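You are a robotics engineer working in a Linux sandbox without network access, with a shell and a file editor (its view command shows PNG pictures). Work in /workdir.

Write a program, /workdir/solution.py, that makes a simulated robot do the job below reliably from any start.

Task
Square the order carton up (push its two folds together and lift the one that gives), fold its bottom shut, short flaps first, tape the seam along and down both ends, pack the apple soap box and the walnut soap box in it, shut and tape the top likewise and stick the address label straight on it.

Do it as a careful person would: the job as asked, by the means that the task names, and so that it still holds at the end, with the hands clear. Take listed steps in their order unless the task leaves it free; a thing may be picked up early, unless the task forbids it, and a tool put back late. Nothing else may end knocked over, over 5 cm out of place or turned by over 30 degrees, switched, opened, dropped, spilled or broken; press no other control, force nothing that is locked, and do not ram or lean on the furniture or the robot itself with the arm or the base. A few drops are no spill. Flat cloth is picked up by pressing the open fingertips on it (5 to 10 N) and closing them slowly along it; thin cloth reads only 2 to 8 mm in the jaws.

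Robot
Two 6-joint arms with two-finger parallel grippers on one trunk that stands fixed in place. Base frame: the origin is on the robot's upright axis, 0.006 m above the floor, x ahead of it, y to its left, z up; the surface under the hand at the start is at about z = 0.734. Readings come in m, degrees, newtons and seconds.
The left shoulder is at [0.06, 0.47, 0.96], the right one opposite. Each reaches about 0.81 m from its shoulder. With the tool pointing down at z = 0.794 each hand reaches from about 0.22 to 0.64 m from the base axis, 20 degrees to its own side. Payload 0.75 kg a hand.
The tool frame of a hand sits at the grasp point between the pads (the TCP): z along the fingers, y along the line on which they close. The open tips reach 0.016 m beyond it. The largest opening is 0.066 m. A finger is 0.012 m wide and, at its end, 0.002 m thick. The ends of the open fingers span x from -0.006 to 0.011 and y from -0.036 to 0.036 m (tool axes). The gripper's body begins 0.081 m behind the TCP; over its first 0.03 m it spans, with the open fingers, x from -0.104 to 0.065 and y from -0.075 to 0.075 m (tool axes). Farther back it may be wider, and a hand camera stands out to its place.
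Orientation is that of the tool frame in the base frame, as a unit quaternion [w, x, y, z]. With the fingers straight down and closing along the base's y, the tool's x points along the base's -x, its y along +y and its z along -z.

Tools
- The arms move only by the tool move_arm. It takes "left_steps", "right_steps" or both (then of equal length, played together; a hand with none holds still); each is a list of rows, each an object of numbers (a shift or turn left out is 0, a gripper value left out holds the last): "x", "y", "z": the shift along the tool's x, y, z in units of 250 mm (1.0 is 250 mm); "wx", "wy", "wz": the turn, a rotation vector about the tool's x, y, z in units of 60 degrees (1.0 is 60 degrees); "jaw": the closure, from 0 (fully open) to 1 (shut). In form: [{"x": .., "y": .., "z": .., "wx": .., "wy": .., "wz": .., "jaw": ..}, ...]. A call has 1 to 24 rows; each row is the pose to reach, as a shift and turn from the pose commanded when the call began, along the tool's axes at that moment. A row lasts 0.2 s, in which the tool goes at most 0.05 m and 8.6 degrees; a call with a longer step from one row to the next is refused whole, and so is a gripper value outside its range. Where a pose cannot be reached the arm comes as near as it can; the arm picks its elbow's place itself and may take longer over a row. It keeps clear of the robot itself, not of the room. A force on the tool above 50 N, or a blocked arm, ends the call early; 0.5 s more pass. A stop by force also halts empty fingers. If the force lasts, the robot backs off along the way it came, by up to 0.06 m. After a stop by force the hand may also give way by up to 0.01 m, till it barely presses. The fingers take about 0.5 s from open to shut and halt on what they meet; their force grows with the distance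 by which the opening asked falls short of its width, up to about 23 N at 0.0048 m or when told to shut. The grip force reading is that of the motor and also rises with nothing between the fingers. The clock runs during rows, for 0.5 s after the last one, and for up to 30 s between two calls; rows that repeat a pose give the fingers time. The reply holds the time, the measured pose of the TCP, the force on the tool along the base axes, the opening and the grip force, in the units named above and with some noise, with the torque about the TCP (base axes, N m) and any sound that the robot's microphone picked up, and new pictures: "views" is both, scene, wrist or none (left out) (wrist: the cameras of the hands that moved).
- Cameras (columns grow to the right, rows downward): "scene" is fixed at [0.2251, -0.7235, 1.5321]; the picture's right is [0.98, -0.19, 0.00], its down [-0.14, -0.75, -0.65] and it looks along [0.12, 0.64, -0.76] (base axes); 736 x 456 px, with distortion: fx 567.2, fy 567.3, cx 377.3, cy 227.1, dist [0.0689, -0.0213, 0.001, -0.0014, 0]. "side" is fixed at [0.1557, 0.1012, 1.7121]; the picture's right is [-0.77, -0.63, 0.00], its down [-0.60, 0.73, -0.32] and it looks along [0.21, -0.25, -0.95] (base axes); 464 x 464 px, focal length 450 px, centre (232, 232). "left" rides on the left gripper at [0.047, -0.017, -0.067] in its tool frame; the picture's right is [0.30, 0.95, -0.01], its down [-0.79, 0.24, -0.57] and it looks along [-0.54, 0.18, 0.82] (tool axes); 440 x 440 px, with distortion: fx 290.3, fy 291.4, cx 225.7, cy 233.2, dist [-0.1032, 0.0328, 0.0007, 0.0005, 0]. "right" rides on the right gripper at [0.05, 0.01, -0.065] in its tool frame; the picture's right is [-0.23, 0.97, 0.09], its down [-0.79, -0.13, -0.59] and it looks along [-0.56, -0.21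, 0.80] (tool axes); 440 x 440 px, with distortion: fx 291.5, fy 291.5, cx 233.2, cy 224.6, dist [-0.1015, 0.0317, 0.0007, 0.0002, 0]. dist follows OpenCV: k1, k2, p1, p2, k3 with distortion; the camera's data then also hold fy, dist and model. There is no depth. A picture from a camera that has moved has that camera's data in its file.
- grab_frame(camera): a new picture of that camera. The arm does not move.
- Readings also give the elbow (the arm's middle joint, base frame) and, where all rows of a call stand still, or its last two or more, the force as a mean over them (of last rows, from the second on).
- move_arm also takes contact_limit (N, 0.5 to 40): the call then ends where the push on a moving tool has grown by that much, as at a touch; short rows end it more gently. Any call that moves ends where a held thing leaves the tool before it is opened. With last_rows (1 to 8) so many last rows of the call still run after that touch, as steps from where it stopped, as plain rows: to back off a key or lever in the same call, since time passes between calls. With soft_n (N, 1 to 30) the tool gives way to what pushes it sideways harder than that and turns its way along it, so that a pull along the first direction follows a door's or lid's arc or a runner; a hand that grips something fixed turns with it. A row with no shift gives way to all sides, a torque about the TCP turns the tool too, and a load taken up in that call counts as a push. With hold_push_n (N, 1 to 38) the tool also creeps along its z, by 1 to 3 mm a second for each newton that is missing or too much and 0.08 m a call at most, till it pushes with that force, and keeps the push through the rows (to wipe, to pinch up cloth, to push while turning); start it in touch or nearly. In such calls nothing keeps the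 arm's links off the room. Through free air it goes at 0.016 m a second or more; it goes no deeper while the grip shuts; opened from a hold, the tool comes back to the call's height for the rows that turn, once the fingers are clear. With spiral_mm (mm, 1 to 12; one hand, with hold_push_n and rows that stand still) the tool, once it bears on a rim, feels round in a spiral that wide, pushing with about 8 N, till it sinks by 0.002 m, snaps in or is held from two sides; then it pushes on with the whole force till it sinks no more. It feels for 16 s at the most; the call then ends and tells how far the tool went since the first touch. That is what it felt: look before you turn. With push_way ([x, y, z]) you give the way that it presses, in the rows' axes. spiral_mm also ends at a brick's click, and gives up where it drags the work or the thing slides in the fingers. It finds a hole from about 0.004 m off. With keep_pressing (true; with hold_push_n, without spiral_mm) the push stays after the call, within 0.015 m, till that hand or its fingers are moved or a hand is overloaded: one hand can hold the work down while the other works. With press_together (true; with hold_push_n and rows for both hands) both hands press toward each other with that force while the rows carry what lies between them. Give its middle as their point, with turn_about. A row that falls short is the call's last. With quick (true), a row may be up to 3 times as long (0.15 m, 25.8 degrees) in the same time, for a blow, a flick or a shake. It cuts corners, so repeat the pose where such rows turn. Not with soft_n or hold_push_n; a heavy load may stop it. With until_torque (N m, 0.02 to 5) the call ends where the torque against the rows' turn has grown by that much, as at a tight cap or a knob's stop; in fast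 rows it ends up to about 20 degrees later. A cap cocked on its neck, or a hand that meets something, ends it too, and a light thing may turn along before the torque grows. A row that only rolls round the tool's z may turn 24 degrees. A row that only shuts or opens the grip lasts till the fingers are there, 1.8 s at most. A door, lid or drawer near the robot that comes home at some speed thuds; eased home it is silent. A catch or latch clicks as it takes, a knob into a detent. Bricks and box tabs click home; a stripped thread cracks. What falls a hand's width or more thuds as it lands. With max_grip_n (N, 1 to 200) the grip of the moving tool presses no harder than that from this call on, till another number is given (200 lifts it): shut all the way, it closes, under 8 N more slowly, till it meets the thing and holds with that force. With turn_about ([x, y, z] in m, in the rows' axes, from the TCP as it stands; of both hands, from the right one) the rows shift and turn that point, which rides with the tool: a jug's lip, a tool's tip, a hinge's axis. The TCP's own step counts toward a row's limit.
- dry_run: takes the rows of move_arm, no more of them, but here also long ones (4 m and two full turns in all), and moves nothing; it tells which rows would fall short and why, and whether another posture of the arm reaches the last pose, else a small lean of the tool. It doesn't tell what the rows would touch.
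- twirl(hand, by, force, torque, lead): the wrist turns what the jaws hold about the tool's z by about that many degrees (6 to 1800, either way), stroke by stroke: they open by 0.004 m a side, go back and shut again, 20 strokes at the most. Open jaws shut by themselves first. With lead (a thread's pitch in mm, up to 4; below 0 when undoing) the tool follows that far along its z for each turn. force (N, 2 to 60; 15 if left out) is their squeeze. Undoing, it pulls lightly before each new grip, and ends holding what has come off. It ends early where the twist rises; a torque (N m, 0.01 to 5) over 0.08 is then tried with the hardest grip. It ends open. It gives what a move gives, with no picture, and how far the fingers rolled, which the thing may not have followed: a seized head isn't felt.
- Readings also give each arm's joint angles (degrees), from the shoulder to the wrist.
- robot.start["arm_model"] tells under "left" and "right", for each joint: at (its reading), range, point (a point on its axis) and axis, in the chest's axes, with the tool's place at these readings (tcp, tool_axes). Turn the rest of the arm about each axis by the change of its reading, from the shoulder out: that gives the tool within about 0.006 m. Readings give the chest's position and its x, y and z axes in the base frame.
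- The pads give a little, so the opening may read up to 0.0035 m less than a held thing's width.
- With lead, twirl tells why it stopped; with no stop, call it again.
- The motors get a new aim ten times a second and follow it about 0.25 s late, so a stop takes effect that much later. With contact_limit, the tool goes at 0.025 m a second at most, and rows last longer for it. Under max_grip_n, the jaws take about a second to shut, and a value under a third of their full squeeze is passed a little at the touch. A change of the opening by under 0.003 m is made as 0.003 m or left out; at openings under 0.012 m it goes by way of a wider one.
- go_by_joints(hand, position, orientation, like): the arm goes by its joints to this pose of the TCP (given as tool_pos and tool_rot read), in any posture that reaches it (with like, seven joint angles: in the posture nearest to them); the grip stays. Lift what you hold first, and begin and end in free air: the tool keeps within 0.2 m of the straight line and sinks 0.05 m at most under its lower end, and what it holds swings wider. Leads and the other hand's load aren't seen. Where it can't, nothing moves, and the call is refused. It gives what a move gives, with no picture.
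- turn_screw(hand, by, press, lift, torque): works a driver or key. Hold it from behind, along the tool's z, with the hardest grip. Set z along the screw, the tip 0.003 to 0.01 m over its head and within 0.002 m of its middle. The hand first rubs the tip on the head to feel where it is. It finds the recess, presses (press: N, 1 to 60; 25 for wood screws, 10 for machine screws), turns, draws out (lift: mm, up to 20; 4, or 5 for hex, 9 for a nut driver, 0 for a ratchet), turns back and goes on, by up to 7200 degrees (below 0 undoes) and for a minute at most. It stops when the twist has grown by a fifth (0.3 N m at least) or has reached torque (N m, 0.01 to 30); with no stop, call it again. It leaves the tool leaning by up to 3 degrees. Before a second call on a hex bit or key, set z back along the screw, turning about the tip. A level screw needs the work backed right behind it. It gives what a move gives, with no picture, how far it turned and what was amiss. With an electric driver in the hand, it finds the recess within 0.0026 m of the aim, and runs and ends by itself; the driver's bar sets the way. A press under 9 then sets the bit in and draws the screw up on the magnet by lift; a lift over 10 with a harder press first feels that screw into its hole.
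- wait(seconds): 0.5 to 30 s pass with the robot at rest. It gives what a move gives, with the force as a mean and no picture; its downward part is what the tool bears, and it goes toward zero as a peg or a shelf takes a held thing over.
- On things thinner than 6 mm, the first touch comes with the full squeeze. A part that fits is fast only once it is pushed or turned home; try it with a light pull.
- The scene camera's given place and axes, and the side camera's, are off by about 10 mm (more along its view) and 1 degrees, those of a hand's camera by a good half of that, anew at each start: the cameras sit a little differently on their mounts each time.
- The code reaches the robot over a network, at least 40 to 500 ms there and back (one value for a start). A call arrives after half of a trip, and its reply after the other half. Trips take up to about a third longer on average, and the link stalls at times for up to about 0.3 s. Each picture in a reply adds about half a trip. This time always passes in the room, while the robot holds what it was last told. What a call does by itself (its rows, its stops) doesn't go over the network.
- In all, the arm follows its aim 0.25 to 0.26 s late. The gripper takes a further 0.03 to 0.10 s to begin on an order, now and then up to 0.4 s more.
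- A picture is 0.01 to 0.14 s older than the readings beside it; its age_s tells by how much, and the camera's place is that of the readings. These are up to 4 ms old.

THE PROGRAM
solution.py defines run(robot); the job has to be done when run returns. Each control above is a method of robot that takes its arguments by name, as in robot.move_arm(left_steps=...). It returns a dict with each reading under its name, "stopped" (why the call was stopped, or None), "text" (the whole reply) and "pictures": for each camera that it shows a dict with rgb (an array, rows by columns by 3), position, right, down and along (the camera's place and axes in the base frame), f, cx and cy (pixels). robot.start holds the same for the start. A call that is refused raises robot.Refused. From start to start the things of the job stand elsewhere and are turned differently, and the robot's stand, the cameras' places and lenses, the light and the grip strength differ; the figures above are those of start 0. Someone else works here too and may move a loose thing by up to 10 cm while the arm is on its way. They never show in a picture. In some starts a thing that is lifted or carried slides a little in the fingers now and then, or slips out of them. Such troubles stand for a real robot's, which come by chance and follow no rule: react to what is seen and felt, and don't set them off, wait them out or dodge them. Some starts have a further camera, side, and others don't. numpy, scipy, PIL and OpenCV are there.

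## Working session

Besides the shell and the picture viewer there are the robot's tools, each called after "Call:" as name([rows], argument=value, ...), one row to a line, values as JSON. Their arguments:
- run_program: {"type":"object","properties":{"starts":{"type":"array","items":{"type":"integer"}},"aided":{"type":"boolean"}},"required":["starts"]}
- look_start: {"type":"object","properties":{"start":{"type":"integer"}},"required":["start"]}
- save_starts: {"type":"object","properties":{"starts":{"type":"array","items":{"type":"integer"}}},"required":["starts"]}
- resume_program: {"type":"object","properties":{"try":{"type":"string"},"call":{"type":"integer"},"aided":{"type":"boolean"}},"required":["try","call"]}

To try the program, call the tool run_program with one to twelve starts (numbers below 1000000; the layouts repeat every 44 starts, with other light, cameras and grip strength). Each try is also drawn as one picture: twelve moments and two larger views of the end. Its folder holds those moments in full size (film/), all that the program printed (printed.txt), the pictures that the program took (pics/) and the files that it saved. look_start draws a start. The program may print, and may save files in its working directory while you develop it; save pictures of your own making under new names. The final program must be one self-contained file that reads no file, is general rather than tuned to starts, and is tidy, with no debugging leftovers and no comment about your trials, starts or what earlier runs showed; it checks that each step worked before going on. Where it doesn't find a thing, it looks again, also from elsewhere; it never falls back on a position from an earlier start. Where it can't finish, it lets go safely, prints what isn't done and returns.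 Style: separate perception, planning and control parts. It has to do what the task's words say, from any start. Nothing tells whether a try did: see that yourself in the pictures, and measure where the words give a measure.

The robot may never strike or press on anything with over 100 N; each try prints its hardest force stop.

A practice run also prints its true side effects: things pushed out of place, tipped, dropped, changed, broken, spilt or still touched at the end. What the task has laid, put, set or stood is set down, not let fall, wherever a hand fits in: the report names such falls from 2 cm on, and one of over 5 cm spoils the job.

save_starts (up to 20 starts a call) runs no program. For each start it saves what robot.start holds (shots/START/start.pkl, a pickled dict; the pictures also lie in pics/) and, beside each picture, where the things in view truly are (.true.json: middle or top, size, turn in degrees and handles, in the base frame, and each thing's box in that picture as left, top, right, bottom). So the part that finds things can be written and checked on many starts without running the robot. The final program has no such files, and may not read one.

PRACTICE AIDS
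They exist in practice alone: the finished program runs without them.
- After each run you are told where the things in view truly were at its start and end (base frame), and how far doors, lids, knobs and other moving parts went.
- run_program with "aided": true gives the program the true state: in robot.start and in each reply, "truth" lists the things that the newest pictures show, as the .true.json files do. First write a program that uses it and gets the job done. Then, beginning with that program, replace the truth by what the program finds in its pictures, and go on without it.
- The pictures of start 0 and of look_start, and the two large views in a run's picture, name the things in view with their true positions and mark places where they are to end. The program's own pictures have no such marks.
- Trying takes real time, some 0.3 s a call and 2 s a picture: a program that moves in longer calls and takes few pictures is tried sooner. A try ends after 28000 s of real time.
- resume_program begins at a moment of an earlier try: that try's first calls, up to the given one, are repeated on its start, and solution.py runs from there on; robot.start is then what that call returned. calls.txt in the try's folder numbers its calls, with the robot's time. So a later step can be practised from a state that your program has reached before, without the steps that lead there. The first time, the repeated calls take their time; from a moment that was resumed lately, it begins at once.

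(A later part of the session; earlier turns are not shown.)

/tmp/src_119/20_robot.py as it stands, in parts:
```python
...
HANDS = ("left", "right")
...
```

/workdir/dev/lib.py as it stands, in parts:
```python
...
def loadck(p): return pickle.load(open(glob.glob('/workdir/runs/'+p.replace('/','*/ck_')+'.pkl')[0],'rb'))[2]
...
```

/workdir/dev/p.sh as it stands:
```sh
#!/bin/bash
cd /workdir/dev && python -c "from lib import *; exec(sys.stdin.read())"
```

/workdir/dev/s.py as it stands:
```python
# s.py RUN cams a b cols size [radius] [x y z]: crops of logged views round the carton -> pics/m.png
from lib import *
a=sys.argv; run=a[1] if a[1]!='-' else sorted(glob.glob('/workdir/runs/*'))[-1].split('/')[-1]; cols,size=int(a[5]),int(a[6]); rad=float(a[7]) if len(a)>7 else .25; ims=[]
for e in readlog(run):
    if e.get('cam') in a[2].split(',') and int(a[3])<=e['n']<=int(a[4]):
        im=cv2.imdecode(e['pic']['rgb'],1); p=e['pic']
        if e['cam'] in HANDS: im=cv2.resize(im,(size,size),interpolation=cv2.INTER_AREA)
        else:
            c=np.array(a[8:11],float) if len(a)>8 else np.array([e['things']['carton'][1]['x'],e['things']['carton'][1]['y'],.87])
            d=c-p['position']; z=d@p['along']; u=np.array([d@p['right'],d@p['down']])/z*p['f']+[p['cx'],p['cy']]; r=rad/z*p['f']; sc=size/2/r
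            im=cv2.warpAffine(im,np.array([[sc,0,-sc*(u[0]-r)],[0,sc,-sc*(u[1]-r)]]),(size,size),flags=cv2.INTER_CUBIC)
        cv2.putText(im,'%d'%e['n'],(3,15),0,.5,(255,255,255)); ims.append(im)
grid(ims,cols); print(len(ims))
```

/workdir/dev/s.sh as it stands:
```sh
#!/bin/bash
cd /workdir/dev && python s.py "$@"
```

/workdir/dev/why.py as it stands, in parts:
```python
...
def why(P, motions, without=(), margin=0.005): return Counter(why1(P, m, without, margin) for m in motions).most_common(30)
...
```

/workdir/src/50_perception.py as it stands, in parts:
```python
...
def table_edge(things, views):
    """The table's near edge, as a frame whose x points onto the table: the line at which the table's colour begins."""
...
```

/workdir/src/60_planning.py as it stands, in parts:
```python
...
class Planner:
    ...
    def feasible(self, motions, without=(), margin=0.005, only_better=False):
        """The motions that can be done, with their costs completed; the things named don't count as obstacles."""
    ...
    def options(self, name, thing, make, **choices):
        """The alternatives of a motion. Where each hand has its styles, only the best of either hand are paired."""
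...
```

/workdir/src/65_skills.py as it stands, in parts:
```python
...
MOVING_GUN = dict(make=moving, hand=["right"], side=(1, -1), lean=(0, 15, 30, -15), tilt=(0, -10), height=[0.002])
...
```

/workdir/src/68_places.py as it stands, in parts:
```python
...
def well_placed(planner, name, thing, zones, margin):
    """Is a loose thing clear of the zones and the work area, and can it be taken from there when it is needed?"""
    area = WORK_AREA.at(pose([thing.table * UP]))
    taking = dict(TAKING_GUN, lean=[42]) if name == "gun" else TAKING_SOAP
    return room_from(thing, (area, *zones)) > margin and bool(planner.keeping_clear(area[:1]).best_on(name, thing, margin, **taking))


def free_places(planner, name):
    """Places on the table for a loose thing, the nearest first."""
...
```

```bash
cd /workdir; grep "  L " runs/138_start2204/dbg.txt; dev/s.sh 138_start2204 left 650 720 6 300 >/dev/null; dev/p.sh <<'EOF'
j=loadck('129_start2200/1'); P=j.planner; g=j.things['gun']
print(vars(g), P.table_edge[:2,3])
for sk in (MOVING_GUN, dict(MOVING_GUN,lean=(-30,-45)), dict(MOVING_GUN,tilt=(-20,10)), dict(MOVING_GUN,turn=(15,-15)), dict(MOVING_GUN,along=(-.015,))):
    sk=dict(sk); make=sk.pop('make')
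    L=list(P.options('gun',g,make,goal=[g],**sk))
    print(why(P,L,('gun',*HANDS)), [({k:v for k,v in m.choice.items() if np.isscalar(v)},round(m.cost,2)) for m in P.feasible(L,('gun',*HANDS))][:3])
for margin in (.024,.014):
    good=list(islice((p for p in free_places(P,'gun') if well_placed(P,'gun',p,[],margin)),48))
    print(len(good),[(round(p.x,3),round(p.y,3),round(p.yaw)) for p in good[::3]])
EOF
```

```text
666 1368s   L [0.423, -0.101, 0.858] -132.0 [0.846, 0.87] [ 0.391 -0.05   0.868] [0.475, -0.045, 0.794] [ 0.499 -0.203  1.104]
669 1376s   L [0.423, -0.101, 0.858] -132.0 [0.846, 0.87] [ 0.391 -0.051  0.869] [0.475, -0.045, 0.794] [ 0.442 -0.12   0.861]
671 1378s   L [0.421, -0.099, 0.855] -132.0 [0.846, 0.864] [ 0.391 -0.05   0.868] [0.474, -0.044, 0.794] [ 0.441 -0.119  0.861]
673 1379s   L [0.42, -0.099, 0.854] -132.0 [0.846, 0.862] [ 0.386 -0.046  0.87 ] [0.474, -0.044, 0.794] [ 0.441 -0.119  0.861]
675 1380s   L [0.42, -0.098, 0.851] -132.0 [0.846, 0.857] [ 0.381 -0.042  0.869] [0.474, -0.044, 0.794] [ 0.441 -0.119  0.861]
677 1382s   L [0.419, -0.098, 0.846] -132.0 [0.846, 0.847] [ 0.377 -0.039  0.87 ] [0.474, -0.044, 0.794] [ 0.441 -0.119  0.861]
679 1383s   L [0.419, -0.098, 0.846] -132.0 [0.846, 0.847] [ 0.372 -0.035  0.869] [0.474, -0.044, 0.794] [ 0.441 -0.119  0.861]
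681 1384s   L [0.419, -0.098, 0.846] -132.0 [0.846, 0.846] [ 0.367 -0.031  0.87 ] [0.474, -0.044, 0.794] [ 0.441 -0.119  0.861]
683 1385s   L [0.419, -0.098, 0.846] -132.0 [0.846, 0.846] [ 0.362 -0.027  0.869] [0.474, -0.044, 0.794] [ 0.441 -0.119  0.861]
685 1386s   L [0.419, -0.098, 0.846] -132.0 [0.846, 0.846] [ 0.358 -0.022  0.869] [0.474, -0.044, 0.794] [ 0.441 -0.119  0.861]
687 1387s   L [0.419, -0.098, 0.846] -132.0 [0.846, 0.846] [ 0.357 -0.022  0.888] [0.474, -0.044, 0.794] [ 0.441 -0.119  0.861]
689 1388s   L [0.419, -0.098, 0.846] -132.0 [0.846, 0.846] [ 0.357 -0.023  0.908] [0.474, -0.044, 0.794] [ 0.441 -0.119  0.861]
{'x': np.float64(0.2901514694937423), 'y': np.float64(-0.5756504325230098), 'yaw': np.float64(-52.87156666376122), 'table': np.float64(0.734134827067904)} [0.145 0.   ]
[('r finger-stand p0', 15), ('r d405-stand p0', 1)] []
[('r cam-work p0', 3), ('r finger-work p1', 2), ('r finger-work p0', 1), ('r d405-work p1', 1), ('r cam-work p1', 1)] []
[('r finger-stand p0', 11), ('ok', 2), ('jump', 1), ('r j5 p2', 1), ('r d405-stand p1', 1)] [({'hand': 'right', 'side': 1, 'lean': -15, 'tilt': -20, 'height': 0.002}, np.float64(3.08)), ({'hand': 'right', 'side': -1, 'lean': -15, 'tilt': -20, 'height': 0.002}, np.float64(3.16))]
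[('r finger-stand p0', 16), ('r cam-stand p0', 3), ('r cam-stand p1', 3), ('jump', 2), ('r finger-stand p2', 2), ('ok', 2), ('r d405-stand p0', 2), ('r d405-stand p1', 2)] [({'hand': 'right', 'side': 1, 'lean': -15, 'tilt': -10, 'height': 0.002, 'turn': 15}, np.float64(3.48)), ({'hand': 'right', 'side': -1, 'lean': -15, 'tilt': -10, 'height': 0.002, 'turn': 15}, np.float64(3.46))]
[('r finger-stand p0', 12), ('r finger-work p1', 2), ('r d405-stand p0', 2)] []
48 [(np.float64(0.37), np.float64(-0.576), -53), (np.float64(0.35), np.float64(-0.596), -68), (np.float64(0.39), np.float64(-0.576), -53), (np.float64(0.39), np.float64(-0.616), -53), (np.float64(0.37), np.float64(-0.596), -68), (np.float64(0.35), np.float64(-0.656), -68), (np.float64(0.37), np.float64(-0.636), -68), (np.float64(0.33), np.float64(-0.656), -83), (np.float64(0.39), np.float64(-0.656), -53), (np.float64(0.35), np.float64(-0.676), -68), (np.float64(0.35), np.float64(-0.636), -83), (np.float64(0.35), np.float64(-0.656), -83), (np.float64(0.37), np.float64(-0.676), -68), (np.float64(0.33), np.float64(-0.696), -68), (np.float64(0.35), np.float64(-0.696), -68), (np.float64(0.37), np.float64(-0.636), -83)]
48 [(np.float64(0.37), np.float64(-0.576), -53), (np.float64(0.31), np.float64(-0.616), -83), (np.float64(0.35), np.float64(-0.616), -68), (np.float64(0.37), np.float64(-0.636), -53), (np.float64(0.39), np.float64(-0.556), -53), (np.float64(0.33), np.float64(-0.616), -83), (np.float64(0.37), np.float64(-0.596), -68), (np.float64(0.37), np.float64(-0.576), -68), (np.float64(0.31), np.float64(-0.656), -83), (np.float64(0.41), np.float64(-0.596), -53), (np.float64(0.33), np.float64(-0.676), -68), (np.float64(0.39), np.float64(-0.656), -53), (np.float64(0.35), np.float64(-0.596), -83), (np.float64(0.41), np.float64(-0.636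), -53), (np.float64(0.39), np.float64(-0.576), -68), (np.float64(0.35), np.float64(-0.656), -83)]
```

View /workdir/pics/m.png

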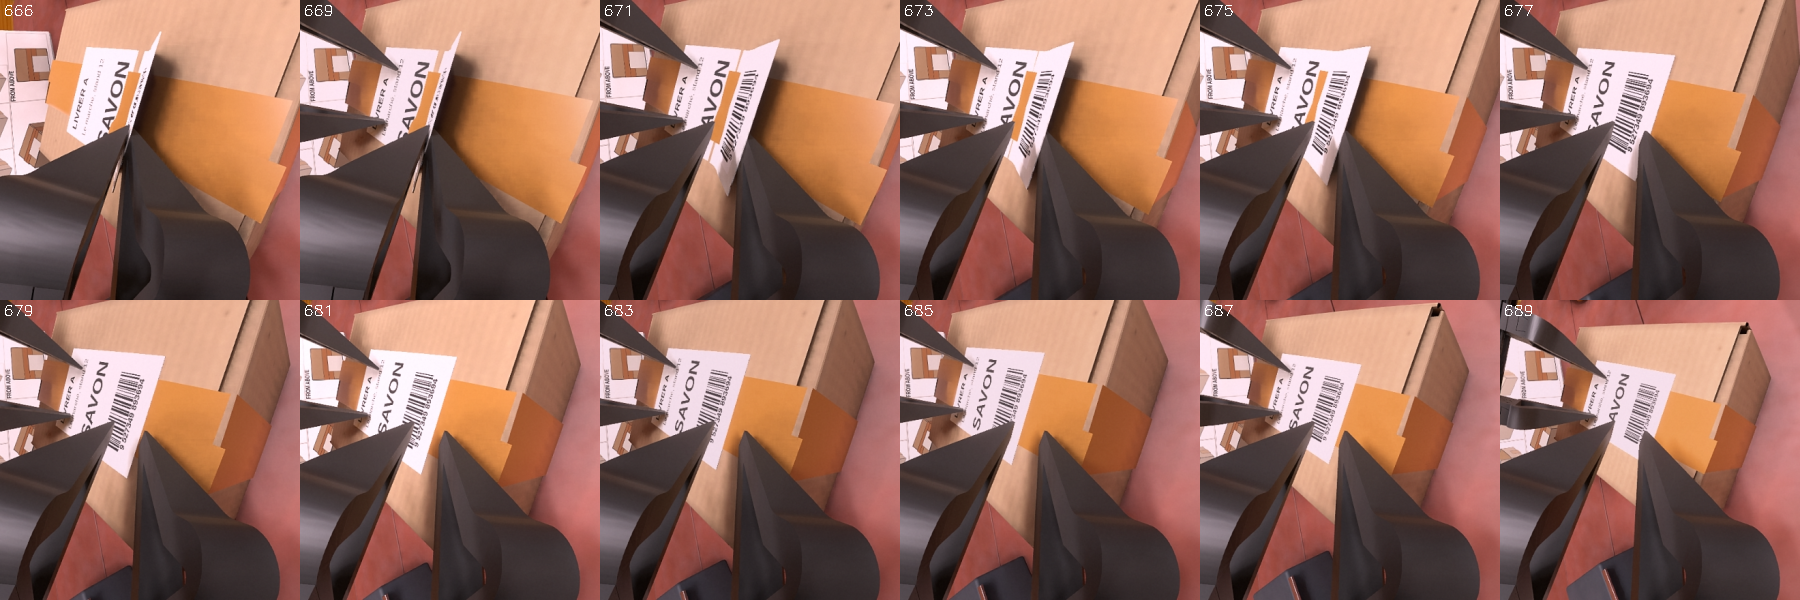

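```bash
cd /workdir && grep "see " runs/129_start2200/dbg.txt | sed "s/{.*}//; s/agr.*res/res/" | head -30 | cut -c1-120; sed -n '/^class Calibration/,$p' src/50_perception.py; dev/p.sh <<'EOF'
for s in (2200,2201,2202,2204):
    j=loadck(f'129_start{s}/1')
    for h in HANDS: m=j.arms.models[h]; print(s,h,(m.base[:3,3]-m.shoulder)*1e3,np.degrees(m.offsets))
EOF
```

```text
44 94s   see carton  res 0.97
56 125s   see leaflet  res 0.66
56 125s   see feeder  res 0.94 err [-6. -0.  0.] -0.7
56 125s   see gun  res 0.79 err [-8.  2.  1.] 0.4
56 125s   see apple  res 0.65 err [-4.  0.  1.] -0.4
56 125s   see walnut  res 0.72 err [-5.  0.  1.] -0.2
60 160s   see walnut  res 0.74 err [-7. -1.  0.] -0.4
73 176s   see walnut  res 0.63 err [-5. -1.  0.] 0.0
77 193s   see apple  res 0.73 err [-8.  1.  0.] -0.6
89 207s   see apple  res 0.80 err [-8. -1.  0.] 0.1
93 211s   see apple  res 0.79 err [-7. -1.  0.] 0.2
106 230s   see apple  res 0.79 err [-6. -2.  0.] 0.3
114 276s   see carton  res 0.99 err [-8.  0.  0.] -0.6
130 297s   see carton  res 1.00 err [-10.   0.   0.] -0.4
141 377s   see carton  res 0.99 err [-10.   0.   0.] -0.2
158 400s   see carton  res 0.99
170 453s   see carton  res 0.99 err [-10.  -1.   0.] -0.3
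184 472s   see carton  res 0.98 err [-10.  -1.   0.] -0.4
193 496s   see feeder  res 0.88 err [-8.  3. -0.] -0.5
206 510s   see feeder  res 0.86 err [-9.  0. -0.] 0.3
212 520s   see carton  res 0.99 err [-9. -0.  0.] -0.5
234 562s   see carton  res 0.73 err [-11.  25.   0.] -0.8
234 562s   see carton  res 0.80 err [-8.  5.  0.] -0.8
240 593s   see carton  res 0.78 err [-10.   1.   0.] -0.9
254 617s   see carton  res 0.75 err [-6.  1. -1.] -0.4
260 629s   see carton  res 0.83 err [-6.  2. -1.] -0.9
285 659s   see carton  res 0.87 err [-2.  3. -1.] -1.3
291 671s   see carton  res 0.85 err [-4.  2. -1.] -1.2
305 694s   see carton  res 0.89 err [-6.  0. -1.] -0.0
311 707s   see carton  res 0.80 err [-7.  1. -1.] -1.1
class Calibration:
    """What the readings get wrong: each arm's base and joint zeros, how each camera sits, and its colour cast."""

    ARM = np.r_[[0.006] * 3, [0.008] * 3, np.radians([1.2, 1, 1, 4, 2.5, 4])]
    HAND_CAMERA = np.r_[[0.0006] * 3, 0.008, 0.008, 0.004]  # turning about the fingertips
    FIXED_CAMERA = np.r_[0.008, 0.008, 0.015, [0.015] * 3]

    def __init__(self, cameras):
        self.cameras = list(cameras)
        self.arms = {hand: Arm(hand) for hand in HANDS}
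        self.seats, self.casts = dict.fromkeys(HANDS, np.eye(4)), {}
        self.adopt(np.zeros(24 + 6 * len(self.cameras)))

    def adopt(self, x):
        self.x = x
        for arm, errors in zip(self.arms.values(), x[:24].reshape(2, 12) * self.ARM):
            arm.base, arm.offsets = pose(arm.shoulder) @ untwist(errors[:6]), errors[6:]
        doubts = [self.HAND_CAMERA if name in HANDS else self.FIXED_CAMERA for name in self.cameras]
        self.mounts = dict(zip(self.cameras, untwist(x[24:].reshape(-1, 6) * doubts)))
        for hand, seat in self.seats.items():
            self.mounts[hand] = seat @ pose(0.097 * UP) @ self.mounts[hand] @ pose(-0.097 * UP)

    def true_poses(self, views):
        poses = np.array([view.given @ self.mounts[view.name] for view in views])
        for hand, arm in self.arms.items():
            own = [k for k, view in enumerate(views) if view.name == hand]
            if own:
                q = np.array([views[k].joints[hand] for k in own])
                poses[own] = arm.forward(q) @ inverse(Arm(hand).forward(q)) @ poses[own]
        return poses

    def prepare(self, view, margin=0.008):
        """Put a view's camera where it truly is, and leave the robot out of its picture."""
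        vars(self).setdefault("casts", {})  #D
        view.T, view.cast = self.true_poses([view])[0], self.casts.get(view.name, 0.0)
        hulls = [STAND.grown(margin - 0.004).corners()]
        for hand, arm in self.arms.items():
            q, gap = view.joints[hand], view.gaps[hand]
            own = hand == view.name
            hulls.append(apply(arm.forward(q), finger_wedges(gap)) if own else arm.boxes(q, gap).grown(margin).corners())
        view.cover(np.concatenate(hulls))
        return view

    def improve(self, things, views, reaches, steady=0.15):
        """Fit the errors, the table's height and the places of the things to the views, all together."""
        count = len(self.x)

        def moved(x):
            steps = x[count + 1:].reshape(-1, 3) * (0.03, 0.03, 5)
            return [thing.changed(x=thing.x + dx, y=thing.y + dy, yaw=thing.yaw + turn, table=things[0].table + 0.03 * x[count])
                    for thing, (dx, dy, turn) in zip(things, steps)]

        def arrange(x):
            self.adopt(x[:count])
            now = moved(x)
            solids = sum((thing.solids() for thing in now), Boxes())
            return Outline.joined([thing.outline() for thing in now]), solids, self.true_poses(views)

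        return moved(settle(arrange, np.r_[self.x, np.zeros(1 + 3 * len(things))], views, reaches, steady))

    def begin(self, carton, views, mounts):
        """A first calibration, on the flat carton. Gives where that lies."""
        self.seats = {hand: seat_of(mounts[hand], [view for view in views if view.name == hand]) for hand in HANDS}
        self.adopt(0 * self.x)
        for margin, span in ((0.025, 11), (0.015, 7), (0.01, 3)):
            carton = self.rough(carton, [self.prepare(view, margin) for view in views], span)
        return self.improve([carton], [self.prepare(view) for view in views], (4, 3, 2, 1.5, 1, 1))[0]

    def balance(self, carton, views):
        """Even out the cameras' colour casts on the card. Gives the carton with the tint that it then shows."""
        seen = {name: [] for name in self.cameras}
        for view in views:
            at = view.index(view.project(carton.patches()))
            seen[view.name].extend(view.hues[at][view.clear[at]])
        shown = {name: np.median(hues, 0) for name, hues in seen.items() if len(hues) > 20}
        card = np.mean(list(shown.values()), 0)
        self.casts = {name: hues - card for name, hues in shown.items()}
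        D("casts", card, self.casts)  #D
        return carton.changed(tint=tuple(zip(card - (0.16, 0.25, 1.3), card + (0.12, 0.14, 9))))

    def rough(self, carton, views, span):
        """Fit each view's camera to the flat carton on its own, and the errors to those poses."""
        poses = [pose_over(carton, view, span if view.name in HANDS else 3) for view in views]
        weights = np.array([np.clip(evidence(carton, [view]) / 30, 0, 1) for view in views])
        marks = carton.outline().points[::40]

        def sights(cameras):
            return (marks - cameras[:, None, :3, 3]) @ cameras[:, :3, :3]

        wanted = sights(np.array(poses))

        def misfit(x):
            self.adopt(x[4:])
            cameras = pose(x[:3] * 0.02) @ about(carton.place, UP, x[3] * 2) @ self.true_poses(views)
            off = (sights(cameras) - wanted).reshape(len(views), -1) / (0.004 * np.sqrt(len(marks)))
            size = (off * off).sum(1, keepdims=True) + 1e-9
            return np.r_[x, (2 * weights[:, None] * off * np.sqrt(6 * np.log1p(size / 6) / size)).ravel()]

        x = least_squares(misfit, np.zeros(4 + len(self.x))).x
        self.adopt(x[4:])
        place = carton.place - x[:3] * 0.02
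        return carton.changed(x=place[0], y=place[1], table=place[2], yaw=carton.yaw - x[3] * 2)


FINGER_EDGES = Outline.joined([Outline.line(*np.multiply(ends, (1, side, 1)) / 1000, count, (-UP, -UP)) for side in (1, -1)
                               for *ends, count in (((-13.6, 35.9, -15.6), (-2.3, 32.8, 16), 14),
                                                    ((-2.3, 32.8, 16), (8, 32.9, 16.3), 6),
                                                    ((7.4, 34.7, 16.2), (12.2, 45.4, -8.1), 14))])


def seat_of(mount, views):
    """How a hand's camera is off its stated mount. The open fingers tell, which alone stand still in its pictures."""
    view = View("", dict(views[0].picture, rgb=np.mean([view.picture["rgb"] for view in views], 0)), None, None)
    view.T = mount
    shifts = np.array(list(product(spread(0.014, 0.002), spread(0.014, 0.002), spread(0.021, 0.003))))
    seen = apply(inverse(mount), FINGER_EDGES.points) - shifts[:, None]
    start = pose(shifts[view.support(view.pixels(seen), view.normals(FINGER_EDGES)[1], 7)[0].sum(1).argmax()])
    settle(lambda x: (FINGER_EDGES, HAND_BOXES[:1], [mount @ start @ untwist(x * 0.008)]), np.zeros(6), [view], (6, 4, 3, 2, 1.3, 1), 0.01)
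    return inverse(mount) @ view.T


def pose_over(thing, view, span):
    """Find a camera's pose from a thing in its picture, though it may be turned by so many degrees."""
    outline, solids = thing.outline(), thing.solids()
    shown = outline[view.sees(outline, solids)][::3]
    degrees = np.array(list(product(spread(span, 1), spread(span, 1), spread(span, 2.5))))
    cameras = view.T @ pose(R=Rotation.from_rotvec(np.radians(degrees)).as_matrix())
    edges, patches = (view.eye + (points - view.eye) @ cameras[:, :3, :3] @ view.T[:3, :3].T
                      for points in (shown.points, thing.patches()[::2]))
    (support, clear), (alike, bare) = view.support(view.project(edges), view.normals(shown)[1], 7), view.likeness(patches, thing.tint)
    start = cameras[((support - CHANCE * clear).sum(1) + (alike - 0.5 * bare).sum(1) - 9 * ((degrees / span) ** 2).sum(1)).argmax()]
    settle(lambda x: (outline, solids, [start @ untwist(x * np.repeat([0.006, 0.03], 3))]), np.zeros(6), [view], (6, 4, 3, 2, 1.3, 1))
    return view.T
2200 left [0.7213 0.3196 0.6642] [ 0.5534 -0.6574 -0.0252 -1.0336  1.6395  0.7567]
2200 right [-8.1219  1.4639  0.8649] [-0.4529  0.4362 -0.0118  0.9158  0.3586 -0.9852]
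2201 left [ 2.2907 -1.17   -1.6651] [ 0.0844 -0.5818  0.7582 -0.152   0.1359 -1.8843]
2201 right [-0.9715  1.7186  3.3426] [-0.0173 -0.3149  0.1882  0.4164 -0.5448 -3.8029]
2202 left [-4.8348  0.3446 -1.0967] [-0.6114 -0.6853  0.3227  1.5386  0.581  -0.9682]
2202 right [-3.5242 -0.0178  2.2501] [-0.1289  0.3177  0.2432  1.1583 -0.6408 -2.7412]
2204 left [ 1.0479 -1.9347  1.5725] [-0.1252  0.1967  0.0737 -1.0816  3.1001 -0.0421]
2204 right [0.9799 0.8206 0.2384] [ 0.4537  0.3122 -0.0016 -0.7013  1.3411  3.0879]
```

```bash
cd /workdir && cat build.sh && wc -l src/*.py && sed -n 1,140p src/65_skills.py
```

```text
#!/bin/bash
# build.sh final | build.sh [LAST step count] [RESUME ck path] [experiment file]
cd /workdir
if [ "$1" = final ]; then cat src/*.py | grep -v '#D$' > solution.py; else
cat src/*.py dev/harness.py dev/why.py > solution.py
echo "LAST = ${1:-99}; RESUME = '/workdir/${2}'" >> solution.py
[ -n "$3" ] && cat "$3" >> solution.py
[ -n "$2" ] && python -c "
import pickle,sys
exec(open('/workdir/solution.py').read())
for f in sorted(glob.glob(RESUME.replace('@','*'))): n,k,j=pickle.load(open(f,'rb')); print(f.split('/')[-2],'resume at call',n,'step',k,'clock',j.arms.reading['clock'])"
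fi
python -m py_compile solution.py && wc -l solution.py
   182 src/10_geometry.py
   104 src/20_robot.py
   233 src/30_vision.py
   219 src/40_things.py
   308 src/50_perception.py
   280 src/60_planning.py
   138 src/65_skills.py
   282 src/66_skills2.py
   210 src/68_places.py
   200 src/70_control.py
   252 src/80_job.py
   420 src/85_steps.py
    21 src/90_run.py
  2849 total


# ======================================================================================
# Planning: the motions of the job
# ======================================================================================

def tool_at(point, R, aside=0.0):
    """The tool's pose when the point lies at its fingertips, so far aside along its y."""
    return pose(point - R @ [0, aside, TIP], R)


def leaning(toward, degrees):
    """The direction of fingers that point down while the hand leans this way."""
    return -UP * cos(degrees) - toward * sin(degrees)


def backed(T, distance):
    return T @ pose(-distance * UP)


def moving(thing, hand, side, lean, goal, height, tilt=0, turn=0, along=0.0):
    """The fingers take a soap box, or the tape gun's handle, across its width, so far along from the usual place.

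    The hand leans toward its shoulder; it may also tilt across, and stand turned against the thing, which then gives way.
    Phases: down to it; over to the goal; up again.
    """
    ahead, across = (axis * np.sign(axis @ (Arm(hand).shoulder - thing.place)) for axis in thing.T[:3, :2].T)
    spot = apply(thing.T, thing.hold) + along * ahead
    grasp, twisted = tool_at(spot, axes(leaning(ahead, lean) - across * sin(tilt), side * thing.T[:3, 1])), about(spot, UP, turn)
    there, pull = goal.T @ inverse(thing.T) @ grasp, thing.drag * unit(goal.place - thing.place + 1e-9)
    cost = goal.cost + 0.005 * abs(lean) + 0.05 * (abs(tilt) + abs(turn)) + 15 * abs(along) + 15 * height
    motion = Motion(hand, shifted(twisted @ grasp, 0.05 * UP), thing.gap, thing.solids(), cost=cost)
    motion.breadth = thing.breadth
    motion.to(twisted @ grasp, work=thing.solids().at(twisted), step=0.012).then()
    motion.by(height * UP, gap=0, force=pull, step=0.012, carry=True)
    motion.to(shifted(there, height * UP), step=0.008 if thing.drag else 0.02, carry=True).to(there, force=0, step=0.008, carry=True)
    return motion.then().by(0.05 * UP, gap=thing.gap)


MOVING_GUN = dict(make=moving, hand=["right"], side=(1, -1), lean=(0, 15, 30, -15), tilt=(0, -10), height=[0.002])
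MOVING_SOAP_PLAINLY = dict(make=moving, hand=["left"], side=(1, -1), lean=(0, 20, 35), height=[0.008])
MOVING_SOAP = dict(MOVING_SOAP_PLAINLY, hand=HANDS, lean=(0, 20, 35, 50, -25), tilt=(0, 10, -10, -20), turn=(0, 15, -15),
                   along=(0, 0.022, -0.022))


def dragging(soap, hand, lean, swing, roll, goal):
    """Shut fingertips press on a soap box and draw it along the table to the goal. Phases: down; draw; off."""
    spot = soap.place + soap.size[2] * UP
    toward = rotation(UP, swing) @ level(Arm(hand).shoulder - spot)
    touch = tool_at(spot, axes(leaning(toward, lean), roll * toward))
    motion = Motion(hand, shifted(touch, 0.04 * UP), 0, soap.solids(), cost=0.005 * abs(lean))
    motion.by(-0.03 * UP, step=0.012).then().to(touch, step=0.005).to(force=2 * unit(goal.place - soap.place) - 8 * UP, rows=4)
    return motion.by(goal.place - soap.place, step=0.008, carry=True).then().to(force=0, rows=5).by(0.05 * UP)


DRAGGING = dict(make=dragging, hand=HANDS, lean=(-25, 0, 25, 48), swing=(0, 60, -60), roll=(1, -1))


def sliding(carton, styles, along, goal):
    """The outer pads take the carton between them by its sides, and bring it to the goal just clear of the table, on
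    which a fingertip would jam.

    A hand's style is its lean outward, its tilt along the side and its roll. Phases: down beside it; over; off.
    """
    flat, spots = isinstance(carton, LyingCarton), dict(zip(HANDS, carton.sides() + along * carton.T[:3, 1]))
    leftward, above = seam_of(carton)[1], 0.05 if flat else 0.022 + (carton.solids().corners() - spots["left"])[..., 2].max()
    touch, outward, cost = [], np.outer([-Arm(hand).sign for hand in styles], leftward), goal.cost + 3 * abs(along)
    for (hand, (lean, tilt, roll)), out in zip(styles.items(), outward):
        R = rotation(out * cos(lean) - UP * sin(lean) if flat else out, Arm(hand).sign * tilt) @ axes(leaning(out, lean), roll * out)
        touch.append(tool_at(spots[hand] + 0.004 * abs(sin(tilt)) * UP, R, roll * OPEN / 2))
        cost += (0.06 if flat and hand == "right" else 0.01) * (lean - 16) + 0.015 * abs(tilt)
    move, squeeze = goal.T @ inverse(carton.T), 6 if flat else 8
    motion = Motion(styles, shifted(touch, (0.009 if flat else 0.013) * outward + above * UP), OPEN, carton.solids(), cost=cost)
    motion.by((0.004 - above) * UP, step=0.01).then().by(-0.004 * UP, rows=2).to(shifted(touch, 0.008 * flat * leftward), rows=5)
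    motion.to(force=-squeeze * outward, rows=4).by(0.012 * UP, step=0.003)
    outward = outward @ move[:3, :3].T
    motion.to(shifted(move @ touch, 0.012 * UP), force=-squeeze * outward, step=0.007, turn=2, carry=True).then()
    return motion.by(-0.009 * UP, step=0.003).to(force=0, rows=4).by(0.012 * outward + 0.003 * UP, rows=3).by(above * UP)


SLIDING = dict(make=sliding, along=[0], styles=list(product((22, 33), spread(30, 15), (1, -1))))
SLIDING_FLAT = dict(make=sliding, along=(0, -0.1, 0.1), styles=list(product((16, 30, 42), (0, -20, 20, 40), (1, -1))))


def softness(carton):
    """A cost for pushing the folds together along a line so far from the right shoulder that its joints give much."""
    return 22 * max(abs((carton.place - Arm("right").shoulder) @ carton.T[:3, 1]) - 0.345, 0)


def squaring(carton, along, lean, swing, roll, raised=0.0):
    """The left fingertips stop the one fold while a pad of the right hand pushes the other toward it and lifts it.

    The pad pushes on the cut edge of the upper wall, where the flat carton gives. When the walls stand upright, the other
    finger bears on top, so that the table holds the carton and the left hand can make way, and draws them far over:
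    they spring back to about square. Phases: down beside the folds; push and lift a little; on to the end; ease off and go.
    """
    u, v = carton.T[:3, :2].T
    out, upright, widest = rotation(UP, swing) @ -u, 91, max(lean, 44 + 0.2 * swing)

    def key(corner, hard=1.0, clear=0.0, above=0.0, away=0 * UP, on_top=None):
        wider = np.interp(corner, (45, 85), (0, widest - lean))  # the left hand leans out, and moves in to gain room for it
        now = carton.moved((0.003 * wider - 0.005) * u).changed(corner=corner)
        stop = now.place + along * v - (LENGTH / 2 + 0.003) * u + (0.001 + above) * UP + away
        fold = now.place + along * v + (LENGTH / 2 + WIDTH * cos(corner) + clear) * u + (CARD + WIDTH * sin(corner) + above) * UP
        if on_top:
            tilt, gap = on_top
            right = tool_at(fold + CARD * UP - (0.025 + gap / 2) * u, axes(leaning(u, tilt), -u), gap / 2)
            push, lift = (np.interp(corner, (upright, 100, 110, 135), newtons) for newtons in ((2, 0.5, 0, -0.5), (-15, -13, -8, -6)))
        else:
            gap = np.interp(corner, (40, 80), (OPEN, 0.054))
            right = tool_at(fold + (0.0004 + raised) * UP, axes(leaning(u, 20), -u), -gap / 2)
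            push = np.interp(corner + 2 * carton.corner, (14, 24, 34, 64), (16, 8, 5, 3))
            lift = np.interp(corner, (20, 30, 60), (2, 1, -0.5))
        down, back = np.interp(corner, (10, 30, 50), (8, 4, 0)) * (not above), np.interp(corner, (40, 50), (0.6, 1)) * push
        return dict(T=[tool_at(stop, axes(leaning(out, lean + wider), roll * out)), right], gap=(0, gap), work=now.solids(),
                    force=[(hard * back * u - down * UP) * (not away.any()), hard * (lift * UP - push * u)])

    motion = Motion(HANDS, **key(carton.corner, 0, 0.015, 0.05),
                    cost=10 * abs(along) + 0.03 * abs(lean - 39) + 0.015 * swing + softness(carton))
    motion.to(**key(carton.corner, 0, 0.015, away=0.004 * UP), step=0.01).then().to(**key(carton.corner, 0, 0.015), rows=3)
    motion.to(**key(carton.corner, 0.25), rows=6).to(**key(carton.corner), rows=7)
    for corner in (5, 10, 20, 30, 40):
        motion.to(**key(max(corner, carton.corner)), step=0.005)
    motion.then()
    for corner in np.linspace(max(50, carton.corner), upright, 4):
        motion.to(**key(corner), step=0.008, turn=3)
    motion.to(**key(upright, 0.6, on_top=(4, 0.054)), rows=5).to(**key(upright, on_top=(4, OPEN)), rows=3)
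    for corner, away, step in ((96, 0.012 * (UP - u), 0.004), (99, 0.16 * UP - 0.09 * u, 0.03)):
        motion.to(**key(corner, away=away, on_top=(0, OPEN)), step=step)
    for corner in np.linspace(108, 135, 4):
        motion.to(**key(corner, away=away, on_top=(0, OPEN)), step=0.007)
    motion.then()
    for part in np.linspace(0.8, 0, 5):
        motion.to(**key(78 + 54 * part, 0.1 + 0.7 * part, away=away, on_top=(0, OPEN)), step=0.012)
    return motion.by([0 * UP, 0.06 * UP], force=0)


SQUARING = dict(make=squaring, along=(0, -0.03, 0.03), lean=(37, 30, 45), swing=(0, 20), roll=(1, -1))
```

```bash
cd /workdir && cat src/68_places.py && cat dev/e.sh dev/p.sh
```

```text
# ======================================================================================
# Planning: where things are to be
# ======================================================================================

LOOSE = ("gun", *Soap.tints)
WORK_AREA = Boxes.spanning((0.2, 0.54, -0.27, 0.15, 0, 0.19), (0.2, 0.48, -0.38, 0.23, 0, 0.04))


def room_from(thing, zones):
    return min(thing.solids().clearance(zone, 0.07).min() for zone in zones)


def squaring_places(planner, carton):
    """Places for the flat carton, the most promising first."""
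    needs = Boxes.spanning((-0.2, -0.11, -0.08, 0.03, 0, 0.1), (0.26, 0.35, -0.04, 0.04, 0, 0.15), (-0.13, 0.26, -0.13, 0.13, 0, 0.15))
    goals = [carton.changed(x=x, y=y, yaw=yaw)
             for x, y, yaw in product(np.arange(0.3, 0.5, 0.02), np.arange(-0.26, 0.05, 0.02), (-87, -78))]
    T, furniture = np.array([goal.T for goal in goals]), planner.furniture(["carton"])
    costs = sum(weight * (0.02 - needs[k:k + 1].at(T).clearance(furniture, 0.02)) for k, weight in enumerate((15, 40, 60)))
    costs += 25 * np.maximum(np.linalg.norm((T @ [-LENGTH / 2, 0, 0, 1])[:, :2] - Arm("left").shoulder[:2], axis=1) - 0.6, 0)
    costs += [3 * apart(goal, carton) + 0.5 * softness(goal) + 200 * max(0.07 - planner.on_table(goal.walls()[:, :3, 3]), 0)
              for goal in goals]
    return [carton] + [goals[k] for k in np.argsort(costs)[:50]]


def can_stand_up(planner, carton, shift=0.0):
    """Can the carton be stood up when it lies squared, and so much farther to the left?"""
    lying = carton.moved(-shift * carton.T[:3, 0]).changed(corner=carton.corner if carton.corner > 60 else 85)
    goals = [Carton(lying.x, lying.y + far, lying.yaw + 180 + turn, lying.table) for far, turn in ((0, 0), (0.04, 5))]
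    return bool(planner.best_on("carton", lying, goal=goals, **STANDING_UP))


def shoving_plan(planner, carton):
    """A motion that brings the lying carton to where it can be stood up, if there is one."""
    for far in sorted(np.arange(-0.07, 0.22, 0.02), key=abs):
        if all(can_stand_up(planner, carton, far + off) for off in (-0.01, 0.01)):
            hand, spot = "right" if far > 0 else "left", (np.sign(far) * (LENGTH / 2 + 0.008), 0, 0.04)
            motion = planner.best_on("carton", carton, hand=[hand], spot=[spot], way=[-far * carton.T[:3, 0]], gap=[OPEN], **SHOVING)
            if motion:
                return motion
    return None


def nudging_plan(planner, feeder):
    """Where the feeder leaves no room for packing: a motion that pushes it back a little by its corner."""
    corner = (0.051, -0.041, 0.028)
    if room_from(Carton(0.32, -0.04, 95, feeder.table), [feeder.solids()]) < 0.008:
        way = 0.032 * level(feeder.place - apply(feeder.T, corner))
        return planner.best_on("feeder", feeder, hand=HANDS, spot=[corner], way=[way], gap=[0.022], **SHOVING)
    return None


def squaring_plan(planner, carton):
    """The motions that slide the flat carton to a good place, if need be, and square it up there. Where one slide
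    doesn't do, it is just a slide or a shove toward such a place."""
    def slide(goal):
        return planner.best_on("carton", carton, goal=[goal], **SLIDING_FLAT)

    def afterward(goal):
        """The cost of standing the carton up, which squaring will have drawn some centimetres to the right."""
        return next((cost for cost, shifts in ((0, (-0.06, -0.025)), (0.8, (-0.01, 0.01)), (1.5, (0.04, 0.06)), (3, (-0.07, -0.05)))
                     if all(can_stand_up(planner, goal, shift) for shift in shifts)), 6)

    plans, good, as_good_as_there = {}, [], 0.011 * bool(planner.best_on("carton", carton, **SQUARING))
    for goal in squaring_places(planner, carton):
        motions = [planner.best_on("carton", goal.moved(off * Y), **SQUARING) for off in (-0.004, 0.012)]
        if all(motions) and apart(goal, carton) > as_good_as_there:
            good.append(goal)
            motions.insert(0, slide(goal))
        if all(motions):
            plans[motions[-2].cost + motions[-1].cost + 1.6 * (goal in good) + afterward(goal.moved(0 * X, -3))] = motions
        if len(good) == 16 or min(plans, default=np.inf) < (6.4, 8, 8, 11)[min(len(good), 3)]:
            break
    if plans:
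        return plans[min(plans)]
    for part, goal in product((0.5, 0.25), good[:4]):
        motion = slide(carton.moved(part * (goal.place - carton.place), part * (goal.yaw - carton.yaw)))
        if motion:
            return [motion]
    hand = "right" if carton.y < -0.15 else "left"
    spot = apply(inverse(carton.T), carton.sides()[HANDS.index(hand)]) * (1.04, 0, 0) + 0.004 * UP
    shoves = planner.options("carton", carton, hand=[hand], spot=[spot], way=[0.07 * Arm(hand).sign * Y], gap=[OPEN], **SHOVING)
    return [planner.choose("get the carton to where it can be squared up", shoves, ("carton", *HANDS))]


def well_placed(planner, name, thing, zones, margin):
    """Is a loose thing clear of the zones and the work area, and can it be taken from there when it is needed?"""
    area = WORK_AREA.at(pose([thing.table * UP]))
    taking = dict(TAKING_GUN, lean=[42]) if name == "gun" else TAKING_SOAP
    return room_from(thing, (area, *zones)) > margin and bool(planner.keeping_clear(area[:1]).best_on(name, thing, margin, **taking))


def free_places(planner, name):
    """Places on the table for a loose thing, the nearest first."""
    thing, furniture = planner.things[name], planner.furniture([name])
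    if name == "gun":
        places = [thing.moved(by, turn) for *by, turn in product(spread(0.12, 0.02), np.arange(-0.16, 0.03, 0.02), spread(30, 15))]
    else:
        places = [thing.changed(x=x, y=y, yaw=thing.yaw + turn)
                  for x, y, turn in product(np.arange(0.28, 0.58, 0.04), np.arange(0.07, 0.4, 0.04), spread(90, 45))]
    for place in sorted(places, key=partial(apart, thing)):
        if room_from(place, [furniture]) > 0.025 and planner.on_table(apply(place.T, place.hold)) > 0.055:
            yield place.changed(cost=2 * apart(thing, place))


def close_to(thing):
    places = [thing.moved(by, turn) for *by, turn in product(spread(0.015, 0.015), spread(0.015, 0.015), spread(10, 10))]
    return [place.changed(cost=30 * apart(thing, place)) for place in places]


def moving_plan(planner, name, goals):
    """A motion that brings a loose thing to one of the goals, if there is one. The tape gun stays on the table."""
    thing, goals, skill = planner.things[name], list(goals), MOVING_GUN if name == "gun" else MOVING_SOAP
    for hand in skill["hand"]:
        grasps = planner.feasible(planner.options(name, thing, **dict(skill, hand=[hand], goal=[thing])), (name, *HANDS))
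        for grasp in sorted(grasps, key=lambda grasp: grasp.cost)[:6]:
            choices = dict(only(grasp.choice), goal=goals, height=skill["height"] + [0.045, 0.09] * (name != "gun"))
            motion = planner.best_on(name, thing, make=moving, **choices)
            if motion:
                return motion
    return None


def tidying_plans(planner, zones):
    """Gives names of loose things that are not well placed, with motions, or None, that would help: first those that
    bring them to a good place, then those that bring, push or drag them to where the left hand can get at them."""
    def in_the_open(soap):
        return planner.best_on(name, soap, 0.012, goal=[soap], **MOVING_SOAP_PLAINLY)

    def within_reach(soap):
        return planner.best_on(name, soap, 0.008, goal=[soap], **dict(MOVING_SOAP, hand=["left"]))

    astray = [name for name, thing in planner.things.items() if name in LOOSE and not well_placed(planner, name, thing, zones, 0.01)]
    soaps = {name: planner.things[name] for name in astray if name != "gun"}
    for margin, name in product((0.024, 0.014), sorted(astray, key=lambda name: -planner.things[name].y)):
        good = list(islice((place for place in free_places(planner, name) if well_placed(planner, name, place, zones, margin)), 48))
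        yield name, moving_plan(planner, name, good[::1 + len(good) // 17])
    for name, soap in soaps.items():
        nearer = (place for place in free_places(planner, name) if (place.place - soap.place) @ heading(140) > 0.05)
        yield name, moving_plan(planner, name, islice(filter(in_the_open, nearer), 16))
    for handy, (skill, step), (name, soap) in product((in_the_open, within_reach), ((PUSHING, 90), (DRAGGING, 15)), soaps.items()):
        goals = (soap.moved(far * heading(soap.yaw + way)) for far in (0.03, 0.06, 0.1, 0.15) for way in range(0, 360, step))
        motions = (planner.best_on(name, soap, goal=[goal], **skill) for goal in goals if planner.on_table(goal.place) > 0.04)
        if not handy(soap):
            yield name, next((motion for motion in motions if motion and handy(motion.choice["goal"])), None)


def flipped(carton):
    return carton.erect().changed(below=90.0, corner=180 - carton.corner)


def flipping_in_place(carton, **how):
    return handling(carton, goal=flipped(carton), **how)


class Station:
    """A place for the carton at which certain motions can be done. It lies round about x, y and the seam's azimuth."""

    def __init__(self, x, y, azimuth, *skills):
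        self.usual, self.skills = np.array([x, y, azimuth]), skills

    def cost(self, planner, carton, skills=None):
        planner, total = planner.given(carton=carton), 0.0
        for skill in skills or self.skills:
            name = "feeder" if skill is TAKING_LABEL else "carton"
            motion = planner.best_on(name, planner.things[name], **skill)
            if not motion:
                return np.inf
            total += motion.cost
        return total

    def find(self, planner, carton, after, way):
        """The best place to which the carton can be brought this way, or else one part of the way to it; after is its
        shape from then on."""
        offsets = np.array(list(product(spread(0.1, 0.025), spread(0.1, 0.025), spread(16, 8))))
        now, furniture = np.r_[carton.middle[:2, 3], azimuth(seam_of(carton)[1])], planner.furniture(["carton"])

        def goal(k, part=1.0):
            return after.changed(**dict(zip(("x", "y", "yaw"), now + part * (self.usual + offsets[k] - now))))

        @lru_cache(None)
        def roughly(k):
            there = goal(k)
            room, inside = there.solids().clearance(furniture, 0.05), planner.on_table(there.walls()[:, :3, 3])
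            cost = np.linalg.norm(offsets[k] / (0.06, 0.04, 14)) + 30 * (0.05 - room) + 60 * max(0.025 - inside, 0)
            return np.inf if room < 0.012 or inside < -0.025 else cost

        @lru_cache(None)
        def closely(k):
            cost = roughly(k) + (roughly(k) < np.inf and 0.5 * self.cost(planner, goal(k)))
            os.environ.get("WHY") and D("  station", goal(k).place[:2], goal(k).yaw, cost, WHYST(self, planner, carton, goal(k), way))  #D
            return cost

        for part in (1.0, 0.6, 0.3, 0.0):
            places = (k for k in sorted(range(len(offsets)), key=roughly) if closely(k) < np.inf)
            costs = ((closely(k) + 0.5 * self.cost(planner, carton, [dict(way, goal=[goal(k, part)])]), k) for k in places)
            found = list(islice((entry for entry in costs if entry[0] < np.inf), 3))
            if found:
                return goal(min(found)[1], part)
        raise Trouble("no place to work on the carton")


FOLDING_STATION = Station(0.39, -0.05, 112, FOLDING[SHORT])
TAPING_STATION = Station(0.42, -0.095, 138, dict(TAPING, held=[HeldGun(49)], first=[90], last=[28]), HOLDING_ASTRIDE, HOLDING_ASIDE)
SHUTTING_STATION = Station(*TAPING_STATION.usual, *TAPING_STATION.skills, *(FOLDING[flap,] for flap in LONG))
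FLIPPING_STATION = Station(0.39, -0.055, 100, dict(LIFTING, make=flipping_in_place, turn=(180, -180)))
PACKING_STATION = Station(0.37, -0.02, 108, *(dict(PACKING, hand=["left"], slot=[slot]) for slot in (-1, 1)))
LABEL_STATION = Station(0.38, -0.13, 140, TAKING_LABEL, *(dict(LAYING_LABEL, grip=[label_grip(-50, roll)]) for roll in (1, -1)))
#!/bin/bash
cd /workdir/dev && python -c "from sub import *; import sys; exec(sys.stdin.read())"
#!/bin/bash
cd /workdir/dev && python -c "from lib import *; exec(sys.stdin.read())"
```

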